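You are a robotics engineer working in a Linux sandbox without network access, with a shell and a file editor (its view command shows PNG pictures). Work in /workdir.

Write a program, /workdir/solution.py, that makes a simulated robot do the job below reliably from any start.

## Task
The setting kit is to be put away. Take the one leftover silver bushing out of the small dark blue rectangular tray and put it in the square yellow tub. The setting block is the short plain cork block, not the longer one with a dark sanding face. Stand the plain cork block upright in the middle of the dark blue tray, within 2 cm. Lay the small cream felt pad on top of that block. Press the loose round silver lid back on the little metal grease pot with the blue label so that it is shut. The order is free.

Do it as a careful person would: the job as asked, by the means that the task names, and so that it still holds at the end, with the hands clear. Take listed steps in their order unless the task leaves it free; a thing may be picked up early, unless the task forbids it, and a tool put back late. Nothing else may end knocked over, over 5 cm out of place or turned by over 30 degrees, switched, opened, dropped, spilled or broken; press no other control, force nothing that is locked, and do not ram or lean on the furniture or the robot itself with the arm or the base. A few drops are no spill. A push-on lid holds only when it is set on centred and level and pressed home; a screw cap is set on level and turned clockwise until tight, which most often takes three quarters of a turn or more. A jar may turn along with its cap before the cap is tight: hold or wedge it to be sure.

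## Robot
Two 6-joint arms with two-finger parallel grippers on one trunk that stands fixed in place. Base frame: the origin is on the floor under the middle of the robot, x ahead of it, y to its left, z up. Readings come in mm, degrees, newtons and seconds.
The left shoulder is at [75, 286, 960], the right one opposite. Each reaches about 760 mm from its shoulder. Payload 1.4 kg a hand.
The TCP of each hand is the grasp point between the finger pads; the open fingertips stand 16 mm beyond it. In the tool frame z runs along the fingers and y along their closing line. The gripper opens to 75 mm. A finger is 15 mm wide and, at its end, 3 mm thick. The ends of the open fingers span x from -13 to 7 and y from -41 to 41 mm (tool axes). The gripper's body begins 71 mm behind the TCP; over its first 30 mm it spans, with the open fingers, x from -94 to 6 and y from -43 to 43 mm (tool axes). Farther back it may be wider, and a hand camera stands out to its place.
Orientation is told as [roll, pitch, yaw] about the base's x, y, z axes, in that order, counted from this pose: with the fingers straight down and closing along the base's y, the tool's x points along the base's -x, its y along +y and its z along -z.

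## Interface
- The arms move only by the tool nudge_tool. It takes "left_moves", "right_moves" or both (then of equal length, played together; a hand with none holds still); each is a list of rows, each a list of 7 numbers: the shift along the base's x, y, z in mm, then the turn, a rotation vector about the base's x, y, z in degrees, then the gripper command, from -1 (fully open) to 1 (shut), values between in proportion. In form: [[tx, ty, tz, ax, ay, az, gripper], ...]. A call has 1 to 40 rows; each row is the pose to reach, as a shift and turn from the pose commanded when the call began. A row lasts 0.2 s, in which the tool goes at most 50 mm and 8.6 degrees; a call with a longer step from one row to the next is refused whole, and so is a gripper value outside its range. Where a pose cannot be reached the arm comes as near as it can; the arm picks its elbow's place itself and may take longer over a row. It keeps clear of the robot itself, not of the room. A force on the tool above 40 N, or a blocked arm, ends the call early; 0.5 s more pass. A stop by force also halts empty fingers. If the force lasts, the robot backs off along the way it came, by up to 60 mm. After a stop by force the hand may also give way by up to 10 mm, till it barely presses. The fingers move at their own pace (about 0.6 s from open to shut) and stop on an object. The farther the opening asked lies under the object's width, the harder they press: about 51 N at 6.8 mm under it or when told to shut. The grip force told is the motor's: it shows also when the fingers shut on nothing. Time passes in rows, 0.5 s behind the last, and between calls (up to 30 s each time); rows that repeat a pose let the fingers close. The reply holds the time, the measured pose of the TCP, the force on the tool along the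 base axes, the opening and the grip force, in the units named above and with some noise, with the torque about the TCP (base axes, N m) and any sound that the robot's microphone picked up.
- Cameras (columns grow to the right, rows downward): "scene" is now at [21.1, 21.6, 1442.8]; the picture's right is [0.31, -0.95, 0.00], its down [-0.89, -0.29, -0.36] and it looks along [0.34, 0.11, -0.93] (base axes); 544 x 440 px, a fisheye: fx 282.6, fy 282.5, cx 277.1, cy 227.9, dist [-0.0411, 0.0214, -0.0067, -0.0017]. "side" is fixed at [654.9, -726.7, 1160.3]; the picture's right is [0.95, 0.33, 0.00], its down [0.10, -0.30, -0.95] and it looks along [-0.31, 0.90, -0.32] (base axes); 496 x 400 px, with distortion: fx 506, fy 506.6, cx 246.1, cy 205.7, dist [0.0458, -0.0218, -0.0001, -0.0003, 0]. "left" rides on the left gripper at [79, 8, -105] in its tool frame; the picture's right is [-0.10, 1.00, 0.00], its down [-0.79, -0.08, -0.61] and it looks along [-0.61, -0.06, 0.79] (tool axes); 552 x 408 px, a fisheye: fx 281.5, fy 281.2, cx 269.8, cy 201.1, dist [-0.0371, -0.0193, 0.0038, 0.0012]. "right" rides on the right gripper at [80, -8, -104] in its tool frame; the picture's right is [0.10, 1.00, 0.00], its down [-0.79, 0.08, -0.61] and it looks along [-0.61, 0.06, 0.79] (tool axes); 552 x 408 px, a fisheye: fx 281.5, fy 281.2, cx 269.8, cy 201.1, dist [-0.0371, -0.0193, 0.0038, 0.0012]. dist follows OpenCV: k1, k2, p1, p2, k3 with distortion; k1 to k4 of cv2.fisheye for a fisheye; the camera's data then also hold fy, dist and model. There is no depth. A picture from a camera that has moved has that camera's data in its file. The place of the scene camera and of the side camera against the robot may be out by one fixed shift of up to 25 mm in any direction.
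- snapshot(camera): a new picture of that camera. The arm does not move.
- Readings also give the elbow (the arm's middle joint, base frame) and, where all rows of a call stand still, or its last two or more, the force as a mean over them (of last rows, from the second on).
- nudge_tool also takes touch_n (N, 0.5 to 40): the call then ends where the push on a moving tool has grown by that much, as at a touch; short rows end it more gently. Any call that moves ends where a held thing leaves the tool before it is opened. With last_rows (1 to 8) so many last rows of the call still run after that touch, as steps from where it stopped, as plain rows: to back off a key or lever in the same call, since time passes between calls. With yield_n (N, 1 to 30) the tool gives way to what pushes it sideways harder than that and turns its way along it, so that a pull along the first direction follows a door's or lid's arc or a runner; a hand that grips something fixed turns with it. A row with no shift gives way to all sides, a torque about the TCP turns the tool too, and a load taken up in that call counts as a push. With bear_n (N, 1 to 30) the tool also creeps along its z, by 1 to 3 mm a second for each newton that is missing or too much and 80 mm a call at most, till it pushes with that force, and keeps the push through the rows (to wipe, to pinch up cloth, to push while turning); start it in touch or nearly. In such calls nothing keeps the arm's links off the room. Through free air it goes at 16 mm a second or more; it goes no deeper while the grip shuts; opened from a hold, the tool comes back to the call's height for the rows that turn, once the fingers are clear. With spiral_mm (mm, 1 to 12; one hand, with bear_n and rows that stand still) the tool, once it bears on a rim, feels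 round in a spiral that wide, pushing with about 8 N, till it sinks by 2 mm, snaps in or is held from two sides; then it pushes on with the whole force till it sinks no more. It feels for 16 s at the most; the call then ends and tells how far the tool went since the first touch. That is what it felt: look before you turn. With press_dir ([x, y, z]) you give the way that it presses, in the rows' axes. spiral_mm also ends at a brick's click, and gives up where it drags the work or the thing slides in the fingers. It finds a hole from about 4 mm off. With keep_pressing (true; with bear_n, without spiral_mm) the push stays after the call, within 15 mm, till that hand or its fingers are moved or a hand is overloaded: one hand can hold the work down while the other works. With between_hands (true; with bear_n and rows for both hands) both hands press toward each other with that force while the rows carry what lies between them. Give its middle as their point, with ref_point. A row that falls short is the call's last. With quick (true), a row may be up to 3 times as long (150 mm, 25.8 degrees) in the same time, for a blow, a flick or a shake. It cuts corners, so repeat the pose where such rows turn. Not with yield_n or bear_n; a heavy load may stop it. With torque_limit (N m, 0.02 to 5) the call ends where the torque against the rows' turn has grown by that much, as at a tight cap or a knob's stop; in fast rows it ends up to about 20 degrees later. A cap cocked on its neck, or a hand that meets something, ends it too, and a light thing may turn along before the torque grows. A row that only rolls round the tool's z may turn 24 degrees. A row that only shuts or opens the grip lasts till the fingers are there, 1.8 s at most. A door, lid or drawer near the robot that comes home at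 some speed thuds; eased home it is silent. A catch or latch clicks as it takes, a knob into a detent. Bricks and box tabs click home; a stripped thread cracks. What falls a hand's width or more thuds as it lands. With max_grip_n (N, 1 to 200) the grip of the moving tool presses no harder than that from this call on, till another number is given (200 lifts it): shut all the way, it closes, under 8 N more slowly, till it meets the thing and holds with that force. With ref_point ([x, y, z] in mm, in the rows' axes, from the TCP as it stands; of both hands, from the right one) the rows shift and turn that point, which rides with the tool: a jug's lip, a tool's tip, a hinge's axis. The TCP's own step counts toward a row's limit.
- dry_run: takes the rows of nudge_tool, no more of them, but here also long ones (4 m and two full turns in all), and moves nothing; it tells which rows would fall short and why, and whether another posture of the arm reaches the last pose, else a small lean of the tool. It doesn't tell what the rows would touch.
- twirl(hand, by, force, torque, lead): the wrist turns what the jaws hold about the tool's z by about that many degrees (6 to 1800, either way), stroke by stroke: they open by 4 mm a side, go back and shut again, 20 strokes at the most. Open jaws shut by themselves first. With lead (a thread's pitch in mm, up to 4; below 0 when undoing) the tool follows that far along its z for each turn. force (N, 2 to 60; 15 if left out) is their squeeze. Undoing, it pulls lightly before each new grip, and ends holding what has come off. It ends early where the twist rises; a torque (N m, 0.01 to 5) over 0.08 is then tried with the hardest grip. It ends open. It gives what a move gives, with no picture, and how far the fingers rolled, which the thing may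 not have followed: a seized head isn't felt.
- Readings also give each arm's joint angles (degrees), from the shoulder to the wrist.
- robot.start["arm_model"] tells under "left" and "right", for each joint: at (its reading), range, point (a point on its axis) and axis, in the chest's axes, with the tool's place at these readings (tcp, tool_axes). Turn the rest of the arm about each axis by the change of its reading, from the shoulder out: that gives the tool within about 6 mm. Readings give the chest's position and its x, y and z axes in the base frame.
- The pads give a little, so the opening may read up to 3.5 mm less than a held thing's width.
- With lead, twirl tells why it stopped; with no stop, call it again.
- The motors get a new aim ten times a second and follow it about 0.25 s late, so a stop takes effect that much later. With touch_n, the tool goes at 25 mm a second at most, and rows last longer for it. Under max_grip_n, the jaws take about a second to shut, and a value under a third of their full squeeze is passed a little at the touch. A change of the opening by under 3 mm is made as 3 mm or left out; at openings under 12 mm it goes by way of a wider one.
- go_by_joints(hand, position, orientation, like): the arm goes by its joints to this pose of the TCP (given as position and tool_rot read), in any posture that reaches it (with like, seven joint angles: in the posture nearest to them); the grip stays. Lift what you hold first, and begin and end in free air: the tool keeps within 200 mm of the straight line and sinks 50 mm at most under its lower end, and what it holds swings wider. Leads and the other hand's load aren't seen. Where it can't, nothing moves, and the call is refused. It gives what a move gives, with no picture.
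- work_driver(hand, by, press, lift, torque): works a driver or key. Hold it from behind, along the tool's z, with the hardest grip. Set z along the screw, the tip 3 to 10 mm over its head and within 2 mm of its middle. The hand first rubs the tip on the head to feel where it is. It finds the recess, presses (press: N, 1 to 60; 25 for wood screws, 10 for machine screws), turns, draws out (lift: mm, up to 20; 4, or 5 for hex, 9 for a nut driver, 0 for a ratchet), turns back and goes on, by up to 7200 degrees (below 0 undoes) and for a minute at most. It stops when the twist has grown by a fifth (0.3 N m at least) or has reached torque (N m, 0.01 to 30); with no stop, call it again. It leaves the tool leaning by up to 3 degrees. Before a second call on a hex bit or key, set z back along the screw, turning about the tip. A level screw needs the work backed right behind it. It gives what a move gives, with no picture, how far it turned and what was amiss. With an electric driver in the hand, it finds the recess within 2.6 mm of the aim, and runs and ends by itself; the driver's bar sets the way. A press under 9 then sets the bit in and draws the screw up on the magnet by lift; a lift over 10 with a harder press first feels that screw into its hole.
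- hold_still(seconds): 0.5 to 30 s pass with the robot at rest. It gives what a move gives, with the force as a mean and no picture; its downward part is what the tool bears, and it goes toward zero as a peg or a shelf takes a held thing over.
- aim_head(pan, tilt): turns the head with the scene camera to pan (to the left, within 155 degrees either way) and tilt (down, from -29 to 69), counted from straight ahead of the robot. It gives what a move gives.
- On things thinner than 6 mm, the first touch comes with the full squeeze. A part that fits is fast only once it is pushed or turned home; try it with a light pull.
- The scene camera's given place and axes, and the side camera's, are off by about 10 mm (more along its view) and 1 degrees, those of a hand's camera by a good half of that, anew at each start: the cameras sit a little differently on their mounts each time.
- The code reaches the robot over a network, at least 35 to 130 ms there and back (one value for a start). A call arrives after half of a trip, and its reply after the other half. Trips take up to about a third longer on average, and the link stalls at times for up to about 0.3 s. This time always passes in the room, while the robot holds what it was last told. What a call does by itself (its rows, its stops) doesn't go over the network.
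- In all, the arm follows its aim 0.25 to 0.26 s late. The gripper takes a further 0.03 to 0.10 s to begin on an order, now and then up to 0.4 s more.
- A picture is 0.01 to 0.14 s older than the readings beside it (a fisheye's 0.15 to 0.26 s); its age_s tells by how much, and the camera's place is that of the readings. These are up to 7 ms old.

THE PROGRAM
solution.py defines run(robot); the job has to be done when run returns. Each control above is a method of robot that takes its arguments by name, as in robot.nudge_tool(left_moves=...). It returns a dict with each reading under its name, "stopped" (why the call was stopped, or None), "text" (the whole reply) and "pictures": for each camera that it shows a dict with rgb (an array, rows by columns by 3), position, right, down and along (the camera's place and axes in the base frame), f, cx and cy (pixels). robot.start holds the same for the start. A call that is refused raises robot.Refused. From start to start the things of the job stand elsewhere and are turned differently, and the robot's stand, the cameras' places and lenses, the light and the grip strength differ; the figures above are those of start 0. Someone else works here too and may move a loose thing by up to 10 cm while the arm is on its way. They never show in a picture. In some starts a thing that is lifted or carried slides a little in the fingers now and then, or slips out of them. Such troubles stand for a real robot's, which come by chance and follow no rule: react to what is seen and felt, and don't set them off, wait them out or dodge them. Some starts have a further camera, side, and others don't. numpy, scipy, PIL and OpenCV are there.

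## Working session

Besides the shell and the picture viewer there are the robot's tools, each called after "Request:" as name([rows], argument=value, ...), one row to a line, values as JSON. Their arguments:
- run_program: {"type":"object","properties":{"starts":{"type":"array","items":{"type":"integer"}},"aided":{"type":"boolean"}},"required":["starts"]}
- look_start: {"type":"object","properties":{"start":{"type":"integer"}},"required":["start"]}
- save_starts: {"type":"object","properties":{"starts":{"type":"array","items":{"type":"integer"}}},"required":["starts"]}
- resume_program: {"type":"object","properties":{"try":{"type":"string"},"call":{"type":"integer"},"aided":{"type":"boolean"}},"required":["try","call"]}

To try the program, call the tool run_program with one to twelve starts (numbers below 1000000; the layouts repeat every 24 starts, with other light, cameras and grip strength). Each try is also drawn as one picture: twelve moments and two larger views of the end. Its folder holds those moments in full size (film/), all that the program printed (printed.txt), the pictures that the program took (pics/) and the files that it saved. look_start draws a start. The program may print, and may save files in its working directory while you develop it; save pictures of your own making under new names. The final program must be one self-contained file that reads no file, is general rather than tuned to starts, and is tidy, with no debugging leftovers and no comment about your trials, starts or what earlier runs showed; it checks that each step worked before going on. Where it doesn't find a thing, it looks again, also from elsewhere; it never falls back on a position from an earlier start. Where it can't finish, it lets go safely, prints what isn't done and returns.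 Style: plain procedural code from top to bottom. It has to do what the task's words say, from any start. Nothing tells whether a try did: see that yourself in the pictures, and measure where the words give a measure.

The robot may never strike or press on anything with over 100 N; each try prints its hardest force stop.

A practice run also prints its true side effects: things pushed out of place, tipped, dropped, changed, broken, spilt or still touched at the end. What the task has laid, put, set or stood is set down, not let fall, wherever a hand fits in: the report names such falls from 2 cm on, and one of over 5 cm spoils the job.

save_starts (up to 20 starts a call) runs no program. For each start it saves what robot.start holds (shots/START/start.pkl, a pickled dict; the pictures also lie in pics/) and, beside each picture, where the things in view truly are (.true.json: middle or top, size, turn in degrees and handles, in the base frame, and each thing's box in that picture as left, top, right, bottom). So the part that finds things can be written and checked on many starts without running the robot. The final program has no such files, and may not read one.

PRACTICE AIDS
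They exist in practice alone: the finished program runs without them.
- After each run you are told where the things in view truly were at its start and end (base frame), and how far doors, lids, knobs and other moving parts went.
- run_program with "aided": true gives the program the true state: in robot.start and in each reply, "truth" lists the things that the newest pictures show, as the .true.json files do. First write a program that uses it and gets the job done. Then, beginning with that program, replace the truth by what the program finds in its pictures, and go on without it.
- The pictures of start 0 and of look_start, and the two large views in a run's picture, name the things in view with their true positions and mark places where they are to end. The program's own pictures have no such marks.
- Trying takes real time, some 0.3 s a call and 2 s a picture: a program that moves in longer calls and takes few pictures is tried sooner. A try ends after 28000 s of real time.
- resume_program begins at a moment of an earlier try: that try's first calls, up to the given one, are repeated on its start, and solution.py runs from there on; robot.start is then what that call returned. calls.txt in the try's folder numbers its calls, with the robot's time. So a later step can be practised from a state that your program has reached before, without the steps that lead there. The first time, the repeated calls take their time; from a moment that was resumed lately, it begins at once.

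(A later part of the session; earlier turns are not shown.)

Request:
run_program(starts=[30,31,32,33,34,35,36,37,38], aided=true)

```text
start 30: the program ran to its end; ended at 320 s after 156 calls; force stops 0; side effects: none; picture: runs/015_start30/film.png
truly, at the start (base frame, mm): tuner bushing middle [452.0, 16.0, 775.0], turned -151.0 degrees; parts tub middle [702.0, -227.0, 795.0], turned 81.0 degrees; plain cork block middle [378.0, -207.0, 782.0], turned -65.0 degrees; bit tray middle [442.0, 8.0, 769.0], turned 147.0 degrees; felt pad middle [538.0, -236.0, 762.0], turned -55.0 degrees; grease pot middle [510.0, 101.0, 776.0], turned 54.0 degrees; lid middle [520.0, 230.0, 765.0], turned -90.0 degrees
truly, at the end (base frame, mm): tuner bushing middle [723.0, -230.0, 771.0], turned 148.0 degrees; parts tub middle [702.0, -227.0, 795.0], turned 81.0 degrees; plain cork block middle [442.0, 7.0, 790.0], turned -113.0 degrees; bit tray middle [442.0, 8.0, 769.0], turned 147.0 degrees; felt pad middle [443.0, 8.0, 815.0], turned -24.0 degrees; grease pot middle [509.0, 102.0, 776.0], turned 54.0 degrees; lid middle [509.0, 102.0, 792.0], turned -105.0 degrees; guitar pick middle [683.0, 434.0, 761.0], turned -40.0 degrees
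heard snap 60; calls 157 pictures 34 cpu 30 MB 310 snap 1

start 31: the program ran to its end; ended at 320 s after 160 calls; force stops 0; side effects: none; picture: runs/015_start31/film.png
truly, at the start (base frame, mm): tuner bushing middle [357.0, -53.0, 775.0], turned 164.0 degrees; parts tub middle [568.0, -84.0, 795.0], turned -87.0 degrees; plain cork block middle [502.0, -297.0, 782.0], turned -140.0 degrees; bit tray middle [344.0, -52.0, 769.0], turned 102.0 degrees; felt pad middle [539.0, -158.0, 762.0], turned 32.0 degrees; grease pot middle [398.0, 41.0, 776.0], turned 61.0 degrees; lid middle [470.0, 230.0, 765.0], turned -90.0 degrees; guitar pick middle [631.0, 308.0, 761.0], turned 60.0 degrees; guitar pick middle [633.0, 434.0, 761.0], turned -40.0 degrees; guitar pick middle [659.0, 378.0, 761.0], turned 10.0 degrees
truly, at the end (base frame, mm): tuner bushing middle [556.0, -88.0, 771.0], turned 56.0 degrees; parts tub middle [568.0, -84.0, 795.0], turned -87.0 degrees; plain cork block middle [343.0, -51.0, 790.0], turned 10.0 degrees; bit tray middle [344.0, -52.0, 769.0], turned 102.0 degrees; felt pad middle [342.0, -52.0, 815.0], turned 110.0 degrees; grease pot middle [398.0, 41.0, 776.0], turned 61.0 degrees; guitar pick middle [633.0, 434.0, 761.0], turned -40.0 degrees; guitar pick middle [631.0, 308.0, 761.0], turned 60.0 degrees; lid middle [398.0, 41.0, 792.0], turned -121.0 degrees; guitar pick middle [659.0, 378.0, 761.0], turned 10.0 degrees; guitar pick middle [648.0, 491.0, 761.0], turned -90.0 degrees; cross screwdriver middle [650.0, -560.0, 775.0], turned -82.0 degrees; sanding block middle [670.0, -330.0, 773.0], turned -20.0 degrees
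heard snap 61; take failed pad 128; calls 161 pictures 37 cpu 30 MB 311 snap 1

start 32: the program ran to its end; ended at 308 s after 147 calls; force stops 0; side effects: none; picture: runs/015_start32/film.png
truly, at the start (base frame, mm): tuner bushing middle [332.0, 53.0, 775.0], turned 15.0 degrees; parts tub middle [545.0, -139.0, 795.0], turned 3.0 degrees; plain cork block middle [390.0, -344.0, 782.0], turned -67.0 degrees; bit tray middle [343.0, 58.0, 769.0], turned -47.0 degrees; felt pad middle [509.0, -294.0, 762.0], turned -146.0 degrees; grease pot middle [501.0, 2.0, 776.0], turned 54.0 degrees; lid middle [420.0, 180.0, 765.0], turned -90.0 degrees; guitar pick middle [581.0, 258.0, 761.0], turned 60.0 degrees; guitar pick middle [583.0, 384.0, 761.0], turned -40.0 degrees; guitar pick middle [609.0, 328.0, 761.0], turned 10.0 degrees; guitar pick middle [598.0, 441.0, 761.0], turned -90.0 degrees; sanding block middle [620.0, -380.0, 773.0], turned -20.0 degrees
truly, at the end (base frame, mm): tuner bushing middle [542.0, -139.0, 771.0], turned -25.0 degrees; parts tub middle [545.0, -139.0, 795.0], turned 3.0 degrees; plain cork block middle [343.0, 58.0, 790.0], turned 34.0 degrees; bit tray middle [343.0, 58.0, 769.0], turned -47.0 degrees; felt pad middle [343.0, 57.0, 815.0], turned -44.0 degrees; grease pot middle [501.0, 2.0, 776.0], turned 54.0 degrees; guitar pick middle [581.0, 258.0, 761.0], turned 60.0 degrees; sanding block middle [620.0, -380.0, 773.0], turned -20.0 degrees; cross screwdriver middle [600.0, -610.0, 775.0], turned -82.0 degrees; guitar jack plug middle [680.0, 378.0, 767.0], turned 177.0 degrees
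heard snap 57; calls 148 pictures 34 cpu 28 MB 311 snap 1

start 33: the program ran to its end; ended at 261 s after 131 calls; force stops 0; side effects: none; picture: runs/015_start33/film.png
truly, at the start (base frame, mm): tuner bushing middle [421.0, -89.0, 775.0], turned 18.0 degrees; parts tub middle [589.0, -197.0, 795.0], turned -160.0 degrees; plain cork block middle [401.0, -308.0, 782.0], turned 25.0 degrees; bit tray middle [432.0, -83.0, 769.0], turned -44.0 degrees; felt pad middle [483.0, -246.0, 762.0], turned 97.0 degrees; grease pot middle [489.0, 129.0, 776.0], turned 95.0 degrees; lid middle [420.0, 180.0, 765.0], turned -90.0 degrees; sanding block middle [620.0, -380.0, 773.0], turned -20.0 degrees
truly, at the end (base frame, mm): tuner bushing middle [591.0, -190.0, 771.0], turned 30.0 degrees; parts tub middle [589.0, -197.0, 795.0], turned -160.0 degrees; plain cork block middle [434.0, -80.0, 790.0], turned 48.0 degrees; bit tray middle [432.0, -83.0, 769.0], turned -44.0 degrees; felt pad middle [435.0, -78.0, 815.0], turned -30.0 degrees; grease pot middle [487.0, 132.0, 776.0], turned 95.0 degrees; guitar pick middle [583.0, 384.0, 761.0], turned -40.0 degrees; guitar pick middle [598.0, 441.0, 761.0], turned -90.0 degrees; lid middle [487.0, 132.0, 792.0], turned -93.0 degrees; guitar pick middle [581.0, 258.0, 761.0], turned 60.0 degrees; guitar pick middle [609.0, 328.0, 761.0], turned 10.0 degrees; sanding block middle [620.0, -380.0, 773.0], turned -20.0 degrees; cross screwdriver middle [600.0, -610.0, 775.0], turned -82.0 degrees; guitar jack plug middle [680.0, 378.0, 767.0], turned 177.0 degrees
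heard snap 51; calls 132 pictures 34 cpu 27 MB 311 snap 1

start 34: the program ran to its end; ended at 312 s after 146 calls; force stops 0; side effects: none; picture: runs/015_start34/film.png
truly, at the start (base frame, mm): tuner bushing middle [299.0, -43.0, 775.0], turned 76.0 degrees; parts tub middle [571.0, -137.0, 795.0], turned 88.0 degrees; plain cork block middle [298.0, -129.0, 782.0], turned -159.0 degrees; bit tray middle [300.0, -30.0, 769.0], turned 14.0 degrees; felt pad middle [466.0, -216.0, 762.0], turned 77.0 degrees; grease pot middle [363.0, 52.0, 776.0], turned -154.0 degrees; lid middle [420.0, 180.0, 765.0], turned -90.0 degrees; sanding block middle [620.0, -380.0, 773.0], turned -20.0 degrees; guitar pick middle [581.0, 258.0, 761.0], turned 60.0 degrees
truly, at the end (base frame, mm): tuner bushing middle [568.0, -146.0, 769.0], turned -30.0 degrees; parts tub middle [571.0, -137.0, 795.0], turned 88.0 degrees; plain cork block middle [300.0, -28.0, 790.0], turned -81.0 degrees; bit tray middle [300.0, -30.0, 769.0], turned 14.0 degrees; felt pad middle [300.0, -27.0, 815.0], turned 16.0 degrees; grease pot middle [365.0, 50.0, 776.0], turned -154.0 degrees; guitar pick middle [583.0, 384.0, 761.0], turned -40.0 degrees; guitar pick middle [598.0, 441.0, 761.0], turned -90.0 degrees; guitar pick middle [581.0, 258.0, 761.0], turned 60.0 degrees; sanding block middle [620.0, -380.0, 773.0], turned -20.0 degrees; guitar pick middle [609.0, 328.0, 761.0], turned 10.0 degrees; lid middle [365.0, 50.0, 792.0], turned -122.0 degrees; cross screwdriver middle [600.0, -610.0, 775.0], turned -82.0 degrees; guitar jack plug middle [680.0, 378.0, 767.0], turned 177.0 degrees
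heard snap 60; calls 147 pictures 34 cpu 30 MB 312 snap 1

start 35: the program ran to its end; ended at 293 s after 139 calls; force stops 0; side effects: none; picture: runs/015_start35/film.png
truly, at the start (base frame, mm): tuner bushing middle [347.0, -78.0, 775.0], turned -140.0 degrees; parts tub middle [551.0, -216.0, 795.0], turned 59.0 degrees; plain cork block middle [424.0, -188.0, 782.0], turned 53.0 degrees; bit tray middle [339.0, -87.0, 769.0], turned 158.0 degrees; felt pad middle [405.0, -271.0, 762.0], turned 47.0 degrees; grease pot middle [306.0, 30.0, 776.0], turned -147.0 degrees; lid middle [420.0, 130.0, 765.0], turned -90.0 degrees; guitar pick middle [583.0, 334.0, 761.0], turned -40.0 degrees; guitar pick middle [581.0, 208.0, 761.0], turned 60.0 degrees; guitar pick middle [609.0, 278.0, 761.0], turned 10.0 degrees; guitar pick middle [598.0, 391.0, 761.0], turned -90.0 degrees; sanding block middle [620.0, -430.0, 773.0], turned -20.0 degrees
truly, at the end (base frame, mm): tuner bushing middle [565.0, -228.0, 769.0], turned 40.0 degrees; parts tub middle [551.0, -216.0, 795.0], turned 59.0 degrees; plain cork block middle [338.0, -88.0, 790.0], turned 75.0 degrees; bit tray middle [339.0, -87.0, 769.0], turned 158.0 degrees; felt pad middle [339.0, -87.0, 815.0], turned -8.0 degrees; grease pot middle [305.0, 32.0, 776.0], turned -147.0 degrees; sanding block middle [620.0, -430.0, 773.0], turned -20.0 degrees; lid middle [305.0, 32.0, 792.0], turned -104.0 degrees; guitar pick middle [581.0, 208.0, 761.0], turned 60.0 degrees; cross screwdriver middle [600.0, -660.0, 775.0], turned -82.0 degrees
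truly, parts that move: guitar bass knob turns from 0 (shut) to 300 (open) degrees: 300 at the start, 300 to 300 on the way, 300 at the end; amp tone knob turns from 0 (shut) to 300 (open) degrees: 150 at the start, 150 to 150 on the way, 150 at the end
heard snap 56; calls 140 pictures 34 cpu 30 MB 312 snap 1

start 36: the program ran to its end; ended at 1391 s after 601 calls; force stops 0; side effects: cork block tipped; picture: runs/015_start36/film.png
truly, at the start (base frame, mm): tuner bushing middle [488.0, 22.0, 775.0], turned 105.0 degrees; parts tub middle [640.0, -116.0, 795.0], turned 164.0 degrees; plain cork block middle [421.0, -203.0, 782.0], turned 150.0 degrees; bit tray middle [483.0, 34.0, 769.0], turned 43.0 degrees; felt pad middle [505.0, -130.0, 762.0], turned -45.0 degrees; grease pot middle [363.0, 128.0, 776.0], turned 32.0 degrees; lid middle [470.0, 230.0, 765.0], turned -90.0 degrees; guitar pick middle [633.0, 434.0, 761.0], turned -40.0 degrees
truly, at the end (base frame, mm): tuner bushing middle [491.0, 22.0, 775.0], turned 106.0 degrees; parts tub middle [640.0, -116.0, 795.0], turned 164.0 degrees; plain cork block middle [472.0, 42.0, 791.0], turned 133.0 degrees; bit tray middle [483.0, 34.0, 769.0], turned 43.0 degrees; felt pad middle [465.0, -94.0, 762.0], turned -46.0 degrees; grease pot middle [364.0, 127.0, 776.0], turned 32.0 degrees; lid middle [364.0, 127.0, 792.0], turned -105.0 degrees; guitar pick middle [633.0, 434.0, 761.0], turned -40.0 degrees; guitar pick middle [631.0, 308.0, 761.0], turned 60.0 degrees; guitar pick middle [648.0, 491.0, 761.0], turned -90.0 degrees; guitar pick middle [659.0, 378.0, 761.0], turned 10.0 degrees; cross screwdriver middle [650.0, -560.0, 775.0], turned -82.0 degrees;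 sanding block middle [670.0, -330.0, 773.0], turned -20.0 degrees
heard snap 54; round bushing False 70; round bushing False 108; round bushing False 146; round bushing False 184; round bushing False 222; round block True 279; round block True 302; put failed pad 302; round block True 314; put failed pad 314; round block True 323; put failed pad 323; round block True 330; put failed pad 330; round pad True 341; round block True 364; put failed pad 364; round block True 378; put failed pad 378; round block True 389; put failed pad 389; round block True 401; put failed pad 401; round pad True 411; round block True 435; put failed pad 435; round block True 447; put failed pad 447; round block True 458; put failed pad 458; round block True 469; put failed pad 469; round pad True 479; round block True 503; put failed pad 503; round block True 513; put failed pad 513; round block True 520; put failed pad 520; round block True 529; put failed pad 529; round pad True 540; round block True 564; put failed pad 564; round block True 573; put failed pad 573; round block True 580; put failed pad 580; round block True 590; put failed pad 590; round pad True 601; not done: the bushing is not in its place at the tub
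not done: the pad is not in its place at the block
calls 602 pictures 216 cpu 214 MB 663 snap 1

start 37: the program ran to its end; ended at 526 s after 278 calls; force stops 0; side effects: sanding block was pushed out of place; picture: runs/015_start37/film.png
truly, at the start (base frame, mm): tuner bushing middle [519.0, -115.0, 775.0], turned 63.0 degrees; parts tub middle [630.0, -182.0, 795.0], turned -69.0 degrees; plain cork block middle [404.0, -303.0, 782.0], turned 48.0 degrees; bit tray middle [523.0, -103.0, 769.0], turned 1.0 degrees; felt pad middle [498.0, -194.0, 762.0], turned -24.0 degrees; grease pot middle [541.0, 148.0, 776.0], turned -7.0 degrees; lid middle [470.0, 180.0, 765.0], turned -90.0 degrees
truly, at the end (base frame, mm): tuner bushing middle [628.0, -183.0, 769.0], turned 137.0 degrees; parts tub middle [630.0, -182.0, 795.0], turned -69.0 degrees; plain cork block middle [404.0, -303.0, 782.0], turned 48.0 degrees; bit tray middle [526.0, -103.0, 769.0], turned 3.0 degrees; felt pad middle [498.0, -194.0, 762.0], turned -24.0 degrees; grease pot middle [542.0, 148.0, 776.0], turned -7.0 degrees; lid middle [542.0, 148.0, 792.0], turned -93.0 degrees; guitar pick middle [633.0, 384.0, 761.0], turned -40.0 degrees; guitar pick middle [648.0, 441.0, 761.0], turned -90.0 degrees; guitar pick middle [631.0, 258.0, 761.0], turned 60.0 degrees; guitar pick middle [659.0, 328.0, 761.0], turned 10.0 degrees; sanding block middle [540.0, -99.0, 787.0], turned 3.0 degrees
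truly, parts that move: amp volume knob turns from 0 (shut) to 300 (open) degrees: 0 at the start, 0 to 0 on the way, 0 at the end; amp tone knob turns from 0 (shut) to 300 (open) degrees: 150 at the start, 150 to 150 on the way, 150 at the end; polisher switch turns from -24 (shut) to 24 (open) degrees: -24 at the start, -24 to -24 on the way, -24 at the end; polishing wheel turns from 0 (shut) to 360 (open) degrees: 0 at the start, 0 to 0 on the way, 0 at the end
heard snap 59; take failed block 98; take failed block 103; take failed block 107; take failed block 113; take failed block 117; round block True 160; leave failed block 160; round block True 170; take failed block 170; round block True 181; take failed block 181; round block True 189; take failed block 189; round block True 197; take failed block 197; round block True 205; take failed block 205; round block True 214; take failed block 214; round block True 224; take failed block 224; round block True 236; take failed block 236; round block True 244; take failed block 244; round block True 259; take failed block 259; round block True 267; take failed block 267; round block True 278; take failed block 278; not done: the block is not in its place at the tray
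not done: the pad is not in its place at the block
calls 279 pictures 81 cpu 54 MB 375 snap 1

start 38: the program ran to its end; ended at 290 s after 135 calls; force stops 0; side effects: none; picture: runs/015_start38/film.png
truly, at the start (base frame, mm): tuner bushing middle [358.0, -43.0, 775.0], turned -93.0 degrees; parts tub middle [602.0, -165.0, 795.0], turned -39.0 degrees; plain cork block middle [340.0, -284.0, 782.0], turned -98.0 degrees; bit tray middle [360.0, -55.0, 769.0], turned -155.0 degrees; felt pad middle [479.0, -43.0, 762.0], turned -141.0 degrees; grease pot middle [334.0, 63.0, 776.0], turned 49.0 degrees; lid middle [420.0, 180.0, 765.0], turned -90.0 degrees; guitar pick middle [581.0, 258.0, 761.0], turned 60.0 degrees
truly, at the end (base frame, mm): tuner bushing middle [595.0, -171.0, 769.0], turned 94.0 degrees; parts tub middle [602.0, -166.0, 795.0], turned -38.0 degrees; plain cork block middle [359.0, -55.0, 790.0], turned -64.0 degrees; bit tray middle [360.0, -55.0, 769.0], turned -155.0 degrees; felt pad middle [358.0, -56.0, 815.0], turned -147.0 degrees; grease pot middle [333.0, 63.0, 776.0], turned 49.0 degrees; guitar pick middle [583.0, 384.0, 761.0], turned -40.0 degrees; guitar pick middle [598.0, 441.0, 761.0], turned -90.0 degrees; guitar pick middle [581.0, 258.0, 761.0], turned 60.0 degrees; lid middle [333.0, 63.0, 792.0], turned -121.0 degrees; sanding block middle [620.0, -380.0, 773.0], turned -20.0 degrees; guitar pick middle [609.0, 328.0, 761.0], turned 10.0 degrees; cross screwdriver middle [600.0, -610.0, 775.0], turned -82.0 degrees; guitar jack plug middle [680.0, 378.0, 767.0], turned 177.0 degrees
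truly, parts that move: amp tone knob turns from 0 (shut) to 300 (open) degrees: 150 at the start, 150 to 150 on the way, 150 at the end; amp volume knob turns from 0 (shut) to 300 (open) degrees: 0 at the start, 0 to 0 on the way, 0 at the end
heard snap 57; calls 136 pictures 34 cpu 31 MB 313 snap 1
```

```bash
cd /workdir; ls; ls runs | tail -20; wc -l src/*.py; cat mk.sh
```

```text
ba.py
calls.py
chk.py
chk1.py
crops.py
ds.py
exp1.py
feat1.py
fing.pkl
fing.py
fitm.py
geo.py
kin.py
lib.py
lib_old.py
mk.sh
mont.py
moved.py
pics
prep.py
rect1.py
res.py
runs
shots
show.py
solution.py
src
start0
stats1.py
stiff.py
t_b.py
t_cal.py
t_col.py
t_crop.py
t_det.py
t_det2.py
t_dist.py
t_fall.py
t_find.py
t_gauge.py
t_inhand.py
t_join.py
t_lag.py
t_lag2.py
t_like.py
t_mount.py
t_plan.py
t_replay.py
t_seat.py
t_shape.py
t_slide.py
t_stiff.py
t_still.py
t_view.py
t_wb.py
tools_truth.py
truecams.pkl
013_start3016
013_start4017
013_start50018
013_start60019
013_start700020
013_start800021
014_start26
014_start27
014_start28
014_start29
014_start3016
015_start30
015_start31
015_start32
015_start33
015_start34
015_start35
015_start36
015_start37
015_start38
  146 src/a_geo.py
  146 src/b_see.py
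  213 src/c_cal.py
  127 src/d_find.py
  170 src/e_move.py
   79 src/f_look.py
   92 src/g_plan.py
  194 src/h_job.py
  180 src/z_dev.py
 1347 total
#!/bin/bash
cd /workdir; cat src/[a-w]_*.py > lib.py; cat lib.py src/z_dev.py | sed "s/^DROP = .*/DROP = '$1'.split()/" > solution.py
```

```bash
cd /workdir; cat src/a_geo.py src/b_see.py src/d_find.py
```

```text
"""Put the setting kit away: lid on the pot, bushing into the tub, block into the tray, pad on the block.

The arms' readings are off by centimetres and degrees, so each hand camera is first calibrated
against its own fingers and against the grain of the bench. Things are found by fitting their
outlines to the pictures. Poses are 4 x 4 matrices in the base frame, in mm.
"""
import cv2
import numpy as np
from scipy.signal import fftconvolve
from scipy.spatial.transform import Rotation

BENCH_Z = 760.0
UP = np.array([0.0, 0.0, 1.0])
FINGERS_DOWN = np.diag([-1.0, 1.0, -1.0])
JOINTS = [0, 1, 3, 4, 5, 6]

# A finger in tool axes, from its tip up: z, x of its front edge, and how far its outer and inner face lie out.
FINGER = np.array([[16, -6.7, 3.4, 0.9], [7.8, -14.5, 5.1, 0.9], [-0.4, -21.4, 6.4, 0.9], [-8.6, -29.3, 8.3, 1.6],
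                   [-16.8, -36.5, 10.4, 2], [-27, -46.2, 15.1, 2.7], [-37.2, -56.1, 19.3, 3.3], [-47.5, -73, 24, 4],
                   [-55.5, -96, 28, 4], [-71, -96, 30, 4]])
FINGER_BACK = 5.3
WEDGE = np.radians(43)

# The joints' friction as the lag in degrees that sets them going, and their stiffness in N m per radian.
FRICTION = np.array([0.18, 0.6, 0.42, 0.27, 0.25, 0.3])
STIFFNESS = np.array([80, 80, 80, 10, 10, 10])

# With the elbow straighter than this, friction reads as a large force on the tool.
LEAST_BEND = 30

# Each thing as rings (length, width, corner radius, height) from its foot up; x runs along its length.
SHAPES = {"tray": [(85.5, 57.5, 5.5, 2), (89.5, 62, 5.5, 16.5)], "tub": [(59, 59, 12, 0.5), (64, 64, 13, 69)],
          "block": [(49, 31, 3, 2), (49, 31, 3, 43)], "pad": [(59, 36, 0.5, 0), (59, 36, 0.5, 3.5)],
          "sanding block": [(70, 40, 3, 1), (70, 40, 3, 25)],
          "pot": [(29.6, 29.6, 14.8, 3.8), (29.6, 29.6, 14.8, 22.2), (31.2, 31.2, 15.6, 33)],
          "lid": [(37.2, 37.2, 18.6, 0), (37.2, 37.2, 18.6, 7.7)],
          "bushing": [(13.4, 13.4, 6.7, 0.7), (7.8, 7.8, 3.9, 13.6)]}
HEIGHTS = {"tray": 19, "tub": 70, "block": 45, "pad": 4, "sanding block": 26, "pot": 33, "lid": 9, "bushing": 14}
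TRAY_FLOOR = 8.0
ROUND = ("pot", "lid", "bushing")
TARGETS = {"lid": "pot", "bushing": "tub", "block": "tray", "pad": "block"}
SEATS = {"lid": 29, "bushing": 4, "block": TRAY_FLOOR, "pad": HEIGHTS["block"]}

# Each thing's colour and its spread, as brightness, yellowness and blue share; the pot's is that of its label.
CORK = [(-0.2, 0.02, -0.19), (0.6, 0.016, 0.05)]
METAL = [(0.1, 0.015, -0.06), (0.9, 0.02, 0.075)]
COLOURS = {"tub": [(-0.4, 0.07, -0.47), (0.6, 0.04, 0.09)], "tray": [(-1.0, -0.02, 0.0), (0.55, 0.04, 0.08)],
           "pot": [(-0.65, -0.05, 0.13), (0.5, 0.045, 0.11)], "sanding block": CORK, "block": CORK,
           "pad": [(0.4, 0.034, -0.13), (0.45, 0.014, 0.04)], "lid": METAL, "bushing": METAL}

# The fingertips' height over the thing's foot, the tool point over its middle, the squeeze, the cost of a crosswise grasp.
GRASPS = {"lid": {"tips": 0, "middle": [-1.5, 0, 12], "squeeze": 200},
          "bushing": {"tips": 6.5, "middle": [-1.5, 0, 12], "squeeze": 200},
          "block": {"tips": 22, "middle": [-4, 0, 4], "squeeze": 200, "crosswise": 1},
          "pad": {"tips": 0, "middle": [0, 0, 14], "squeeze": 8, "crosswise": 8}}

# Postures of the left hand's first look round (x, y, z, yaw, lean); the right hand's are their mirror image.
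SURVEY = [(335, 270, 905, 45, 0), (440, 290, 885, -10, 10), (535, 240, 895, 10, 27), (505, 120, 890, -50, 25),
          (410, 90, 870, -90, 5), (335, 70, 915, 0, 0)]


# ---------------------------------------------------------------- geometry

def frame(position, axes=np.eye(3)):
    pose = np.eye(4)
    pose[:3, :3], pose[:3, 3] = axes, position
    return pose


def turn(axis, degrees):
    return Rotation.from_euler(axis, degrees, degrees=True).as_matrix()


def carried(pose, points):
    return np.asarray(points, float) @ pose[:3, :3].T + pose[:3, 3]


def shifted(pose, shift):
    return frame(pose[:3, 3] + shift, pose[:3, :3])


def stepped(pose, step):
    """The pose turned about its own origin by step[:3] (radians) and shifted by step[3:]."""
    return frame(pose[:3, 3] + step[3:], cv2.Rodrigues(np.float64(step[:3]))[0] @ pose[:3, :3])


def step_between(start, goal):
    return np.r_[Rotation.from_matrix(goal[:3, :3] @ start[:3, :3].T).as_rotvec(), goal[:3, 3] - start[:3, 3]]


def yaw_of(pose):
    return np.degrees(np.arctan2(pose[1, 0], pose[0, 0]))


def apart(one, other):
    return np.linalg.norm(one[:2, 3] - other[:2, 3])


def skew(vectors):
    return np.cross(np.eye(3), vectors[:, None, :])


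def ring(length, width, radius, z, count=32):
    """Points round a rectangle with rounded corners, at height z."""
    angle = (np.arange(count) + 0.5) * 2 * np.pi / count
    c, s = np.cos(angle), np.sin(angle)
    return np.c_[np.sign(c) * (length / 2 - radius) + radius * c, np.sign(s) * (width / 2 - radius) + radius * s,
                 np.full(count, float(z))]


def solid(name):
    return np.vstack([ring(*size) for size in SHAPES[name]])


def spaced(loop, count):
    """So many points at even steps round a closed line."""
    loop = np.vstack([loop, loop[0]])
    along = np.r_[0, np.cumsum(np.linalg.norm(np.diff(loop, axis=0), axis=1))]
    return np.stack([np.interp((np.arange(count) + 0.5) / count * along[-1], along, axis) for axis in loop.T], 1)


def forward(arm, joints):
    """The tool's pose as read at these joint angles, and each joint's turn and shift of it per radian."""
    pose, axes, points = frame(arm["chest"]), [], []
    for j, axis, point in zip(JOINTS, arm["axes"], arm["points"]):
        axes.append(pose[:3, :3] @ axis)
        points.append(carried(pose, point))
        spin = cv2.Rodrigues(axis * np.radians(joints[j] - arm["home joints"][j]))[0]
        pose = pose @ frame(point - spin @ point, spin)
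    pose = pose @ arm["home"]
    return pose, np.c_[axes, np.cross(axes, pose[:3, 3] - points)].T


def inverse(arm, goal, joints):
    """Joint angles for a pose, from a first guess, and the degrees to spare to the nearest end (below 0: none)."""
    joints, scale = np.array(joints, float), np.array([200, 200, 200, 1, 1, 1])
    for _ in range(25):
        pose, rates = forward(arm, joints)
        miss, rates = step_between(pose, goal) * scale, rates * scale[:, None]
        if np.linalg.norm(miss) < 0.1:
            return joints, min(np.min(joints[JOINTS] - arm["ends"][:, 0]), np.min(arm["ends"][:, 1] - joints[JOINTS]))
        change = np.degrees(np.linalg.solve(rates.T @ rates + 25 * np.eye(6), rates.T @ miss))
        joints[JOINTS] += change * min(1, 25 / np.abs(change).max())
    return joints, -99.0


# ---------------------------------------------------------------- pictures

CONTRAST = np.float32([0.12, 1, 1])


def project(view, points):
    """Pixels of base-frame points in a fisheye view."""
    lens, local = view["lens"], (points - view["pose"][:3, 3]) @ view["pose"][:3, :3]
    off = np.hypot(local[..., 0], local[..., 1]) + 1e-9
    angle = np.arctan2(off, local[..., 2])
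    spread = angle * np.polyval([*lens["dist"][::-1], 1], np.minimum(angle, 1.5) ** 2) / off
    return np.stack([lens["f"] * spread * local[..., 0] + lens["cx"],
                     lens["fy"] * spread * local[..., 1] + lens["cy"]], -1)


def sample(image, pixels):
    flat = np.float32(pixels).reshape(-1, pixels.shape[-2], 2)
    values = cv2.remap(image, flat[..., 0], flat[..., 1], cv2.INTER_LINEAR)
    return values.reshape(pixels.shape[:-1] + image.shape[2:])


def blur(image, sigma):
    return cv2.GaussianBlur(image, (0, 0), sigma)


def view_of(picture):
    """A picture at even exposure, as brightness (0 for the wood), green share and blue share."""
    rgb = blur(np.float32(picture["rgb"]) / 255, 0.6)
    red, green, blue = blur(rgb, 1.5)[::3, ::3].reshape(-1, 3).T
    wood = (red > 1.25 * green) & (red > 1.7 * blue) & (red > 0.05)
    level = np.percentile(green[wood], 60) if wood.sum() > 50 else 0.4
    light = np.where(rgb < 0.04045, rgb / 12.92, ((rgb + 0.055) / 1.055) ** 2.4)
    light *= 0.133 / ((level + 0.055) / 1.055) ** 2.4
    rgb = np.where(light < 0.00313, light * 12.92, 1.055 * light ** (1 / 2.4) - 0.055)
    total = rgb.sum(-1) + 0.16
    colour = np.dstack([np.log(total / 1.42), (rgb[..., 1] - rgb[..., 0]) / total, (rgb[..., 2] - rgb[..., 0]) / total])
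    colour = np.float32(colour)
    rows, columns = np.indices(total.shape)
    free = np.hypot(columns - picture["cx"], rows - picture["cy"]) < 0.96 * picture["f"]
    free[:3] = free[-3:] = False
    axes = Rotation.from_matrix(np.array([picture["right"], picture["down"], picture["along"]]).T).as_matrix()
    return {"colour": colour, "smooth": blur(colour, 0.8), "free": np.float32(free), "pose": frame(picture["position"], axes),
            "lens": {key: picture[key] for key in ("f", "fy", "cx", "cy", "dist")}}


def hide(view, points):
    """Marks what lies behind the convex body with these points as not seen."""
    hull = cv2.convexHull(np.int32(np.round(project(view, points))))
    cv2.fillConvexPoly(view["free"], hull, 0)
    cv2.polylines(view["free"], [hull], True, 0, 7)


def finger_edges(opening, heights):
    """For each finger its outer back edge, inner front edge and outer front edge, in tool axes."""
    front, thick, gap = (np.interp(-heights, -FINGER[:, 0], FINGER[:, i]) for i in (1, 2, 3))
    back = np.full(len(heights), FINGER_BACK)
    return [[np.c_[x, side * (opening / 2 + y), heights] for x, y in ((back, thick), (front, gap), (front, thick))]
            for side in (-1, 1)]


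def hide_hand(view, tool, opening):
    for edges in finger_edges(opening, np.linspace(16, -66, 20)):
        hide(view, carried(tool, np.vstack(edges)))
    view["free"][int(project(view, carried(tool, [-50, 0, -34]))[1]):] = 0


# ---------------------------------------------------------------- outlines of things

def outline(name, pose, eye):
    """Points on the edges of a thing that show from the eye, and the edges' directions there."""
    eye, lines = carried(np.linalg.inv(pose), eye), []
    if name == "fingers":
        lines += [line for edges in finger_edges(75, np.arange(14, -32, -2.0)) for line in edges[:2]]
        lines += [np.c_[np.full(5, FINGER_BACK), side * np.linspace(38.8, 40.2, 5), np.full(5, 16)] for side in (-1, 1)]
    if name in ("tray", "tub", "block", "sanding block"):
        corners = solid(name)
        flat = np.float32(100 * (corners - eye)[:, :2] / np.maximum((eye - corners)[:, 2:], 1))
        lines.append(spaced(corners[cv2.convexHull(flat, returnPoints=False)[:, 0]], 72))
    if name in ("tub", "pad", "pot", "lid", "bushing"):
        lines.append(spaced(ring(*SHAPES[name][-1]), 48))
    if name in ("pot", "bushing"):
        angle = np.arctan2(eye[1], eye[0]) + np.linspace(-1, 1, 18) * (1.2 if name == "pot" else 1.8)
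        lines += [np.c_[r * np.cos(angle), r * np.sin(angle), np.full(18, z)] for _, _, r, z in SHAPES[name][:-1]]
    return carried(pose, np.vstack(lines)), np.vstack([np.gradient(line, axis=0) for line in lines]) @ pose[:3, :3].T


def edge_pixels(view, name, pose):
    """The outline's points, their pixels, their normals in the picture and the pixels' change per mm."""
    points, directions = outline(name, pose, view["pose"][:3, 3])
    pixels = project(view, points)
    rates = np.stack([project(view, points + axis) - project(view, points - axis) for axis in 0.5 * np.eye(3)], -1)
    along = np.einsum("nij,nj->ni", rates, directions)
    return points, pixels, along[:, ::-1] * [1, -1] / (np.linalg.norm(along, axis=1, keepdims=True) + 1e-9), rates


def edge_strength(view, pixels, normals, reach):
    change = sample(view["colour"], pixels + reach * normals) - sample(view["colour"], pixels - reach * normals)
    return np.sqrt(change ** 2 @ CONTRAST ** 2)


def edge_support(view, pixels, normals, reach):
    """The share of the visible outline that lies on an edge, and the share that is visible."""
    free = sample(view["free"], pixels)
    across, along = (edge_strength(view, pixels, way, reach) for way in (normals, normals[:, ::-1] * [1, -1]))
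    strength = np.sqrt(np.clip((across - along - 0.006) / 0.06, 0, 1))
    return (strength * free).sum(-1) / np.maximum(free.sum(-1), 0.35 * free.shape[-1]), free.mean(-1)


def coarse_fit(view, name, pose, shifts, yaws):
    """The best of the poses that these shifts and turns about the upright give."""
    best, best_support = pose, -1
    for yaw in yaws:
        turned = frame(pose[:3, 3], turn("z", yaw) @ pose[:3, :3])
        _, pixels, normals, rates = edge_pixels(view, name, turned)
        moved = pixels + (rates @ shifts.T).transpose(2, 0, 1)
        support = edge_support(view, moved, normals, 1.5)[0] + edge_support(view, moved, normals, 3)[0]
        if support.max() > best_support:
            best, best_support = shifted(turned, shifts[support.argmax()]), support.max()
    return best


def fine_fit(view, name, pose, spread, reach=5):
    """Draws the outline onto the nearest edges. spread tells how far the pose may turn (degrees) and shift."""
    start, stiffness = pose, 1 / (np.r_[np.radians(spread[:3]), spread[3:]] + 1e-5) ** 2
    for width in (reach, reach, reach * 0.7, 3, 2.5, 2, 2):
        points, pixels, normals, rates = edge_pixels(view, name, pose)
        offsets = np.arange(-width, width + 0.01, 0.25)
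        strength = edge_strength(view, pixels + offsets[:, None, None] * normals, normals, 1)
        peak = (strength * (1 - 0.4 * (offsets[:, None] / width) ** 2)).argmax(0)
        near = np.exp(-(offsets[:, None] - offsets[peak]) ** 2 / 1.5) * strength ** 4 + 1e-16
        miss = offsets @ near / near.sum(0)
        weight = np.clip(strength.max(0) / 0.06, 0, 1) ** 2 * sample(view["free"], pixels) / (1 + (3 * miss / width) ** 2)
        across = np.einsum("ni,nij->nj", normals, rates)
        slopes = np.c_[np.cross(points - pose[:3, 3], across), across]
        pose = stepped(pose, np.linalg.solve(slopes.T * weight @ slopes + np.diag(stiffness),
                                             slopes.T @ (weight * miss) + stiffness * step_between(pose, start)))
    _, pixels, normals, _ = edge_pixels(view, name, pose)
    support, shown = edge_support(view, pixels, normals, 2)
    return {"pose": pose, "support": support, "shown": shown, "miss": np.average(np.abs(miss), weights=weight + 1e-9)}


def grid(reach, step, axes=2):
    line = np.arange(-reach, reach + 0.01, step)
    return np.stack(np.meshgrid(line, line, line if axes == 3 else [0.0]), -1).reshape(-1, 3)


# ---------------------------------------------------------------- finding things

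def upright(point, yaw=0):
    return frame(point, turn("z", yaw))


def likeness(colours, name):
    """From 0 to 1, how like the thing's own these colours are."""
    bright, green, blue = np.moveaxis(colours, -1, 0)
    off = (np.stack([bright, green - 0.55 * blue, blue], -1) - COLOURS[name][0]) / COLOURS[name][1]
    return 1 / (1 + ((off ** 2).sum(-1) / 2.5) ** 3)


def without(view, things):
    """A copy of the view with these things masked."""
    view = dict(view, free=view["free"].copy())
    for name, pose in things.items():
        if (pose[:3, 3] - view["pose"][:3, 3]) @ view["pose"][:3, 2] > 30:
            hide(view, carried(pose, solid(name)))
    return view


def in_sight(view, name, pose, share=0.45):
    """Whether the view shows enough of a thing at this pose, near and steeply enough to fit it."""
    sight = view["pose"][:3, 3] - pose[:3, 3]
    if np.linalg.norm(sight) > (260 if name == "bushing" else 400) or sight[2] < 0.38 * np.linalg.norm(sight):
        return False
    return sample(view["free"], edge_pixels(view, name, pose)[1]).mean() > share


def rating(view, name, pose):
    """From 0 to 1, how well a thing at this pose accounts for the edges and the colour seen there."""
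    patch = np.vstack([spaced(ring(*SHAPES[name][-1]), 20) * part for part in ([0.45, 0.45, 1], [0.8, 0.8, 1], [0.8, 0.8, 0.4])])
    if name == "pot":
        facing = carried(np.linalg.inv(pose), view["pose"][:3, 3])
        patch = np.vstack([ring(30, 30, 15, z) for z in (8, 13, 18)])
        patch = patch[patch[:, :2] @ facing[:2] > 9 * np.linalg.norm(facing[:2])]
    pixels = project(view, carried(pose, patch))
    free = sample(view["free"], pixels) + 0.01
    colour = np.average(likeness(sample(view["smooth"], pixels), name), weights=free)
    support = edge_support(view, *edge_pixels(view, name, pose)[1:3], 2)[0]
    return support * min(1, 0.4 + 1.2 * colour)


def track(view, name, pose, distance=12):
    """The pose near the one expected that fits the view best."""
    round_one = name in ROUND
    pose = coarse_fit(view, name, pose, grid(distance, 1.5), [0] if round_one else [-8, -4, 0, 4, 8])
    return fine_fit(view, name, pose, [0, 0, 0 if round_one else 10, 10, 10, 0])["pose"]


def in_tray(things, points):
    if "tray" not in things:
        return np.zeros(points.shape[:-1], bool)
    return np.all(np.abs(carried(np.linalg.inv(things["tray"]), points)[..., :2]) < [42, 28], axis=-1)


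def guesses(view, name, things, foot):
    """Poses on the bench or the tray's floor where edges run like the thing's rim, in colours like its own."""
    length, width, radius, top = max(SHAPES[name])
    plane = BENCH[::2, ::2] + np.float32((foot + top - BENCH_Z) * UP)
    pixels, sight = project(view, plane), view["pose"][:3, 3] - plane
    free = sample(view["free"], pixels) * (np.linalg.norm(sight, axis=-1) < 420)
    flat = sample(view["smooth"], pixels)
    down, across = np.gradient(flat * CONTRAST, axis=(0, 1))
    edges = ((down + 1j * across) ** 2).sum(-1) * free
    edges /= np.maximum(np.abs(edges), 0.02 ** 2)
    colour = blur(likeness(flat, name) * free, width / (2 if name == "pot" else 7))
    colour = np.minimum(1, 0.1 + colour * (15 if name == "pot" else 1.6)) * (in_tray(things, plane) == (foot > BENCH_Z))
    yaws, fits = range(0, 1 if name in ROUND else 90 if length == width else 180, 10), []
    for yaw in yaws:
        rim = spaced(ring(length, width, radius, 0), 96) @ turn("z", yaw).T @ [0.5, 0.5j, 0]
        along, mould = np.gradient(rim), np.zeros((61, 61), np.complex64)
        np.add.at(mould, (np.int32(30.5 + rim.real), np.int32(30.5 + rim.imag)), -np.conj(along / np.abs(along)) ** 2)
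        fits.append(fftconvolve(edges, mould / 96, "same").real * colour)
    merit = np.float32(np.max(fits, 0))
    peaks = np.argwhere((merit == cv2.dilate(merit, np.ones((11, 11)))) & (merit > 0.12))
    peaks = sorted(map(tuple, peaks), key=merit.__getitem__, reverse=True)[:4]
    return [upright([*plane[peak][:2], foot], yaws[np.argmax([fit[peak] for fit in fits])]) for peak in peaks]


def find(views, name, things):
    """The pose of a thing that the views bear out best, or None. What is known to be something else is masked."""
    others = {other: pose for other, pose in things.items() if other != name}
    feet = [BENCH_Z, BENCH_Z + TRAY_FLOOR] if name in TARGETS and "tray" in others else [BENCH_Z]
    masks = {other: pose for other, pose in others.items() if other != "tray" or len(feet) == 1}
    views, best, most = [without(view, masks) for view in views], None, 0.2
    for view in views:
        for guess in [guess for foot in feet for guess in guesses(view, name, others, foot)]:
            pose = track(view, name, guess, 6)
            if in_sight(view, name, pose, 0.7) and rating(view, name, pose) > 0.7:
                evidence = sum(rating(other, name, track(other, name, pose, 3)) - 0.5 for other in views
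                               if other["hand"] == view["hand"] and in_sight(other, name, pose))
                if evidence > most:
                    best, most = pose, evidence
    return best


def hiding(view, things, name):
    """The things that may stand before this one in the view."""
    def distance(other):
        return np.linalg.norm(things[other][:3, 3] + HEIGHTS[other] * UP - view["pose"][:3, 3])

    return {other: pose for other, pose in things.items() if distance(other) < distance(name)
            and not (other == "tray" and in_tray(things, things[name][:3, 3]))}


def notice(view, things, wanted):
    """Brings the things' poses up to date from a view, and tells which it shows. It seeks those that have left."""
    seen, missing = set(), set(wanted)
    for name, pose in things.items():
        clear = without(view, hiding(view, things, name))
        if in_sight(clear, name, pose):
            pose = track(clear, name, pose)
            if rating(clear, name, pose) > 0.55:
                things[name] = pose
                seen.add(name)
            elif name in TARGETS.values():
                missing.add(name)
    for name in [name for name in COLOURS if name in missing - seen]:
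        pose = find([view], name, things)
        if pose is not None and (name in wanted or apart(pose, things[name]) < 130):
            things[name] = pose
            seen.add(name)
    return seen
```

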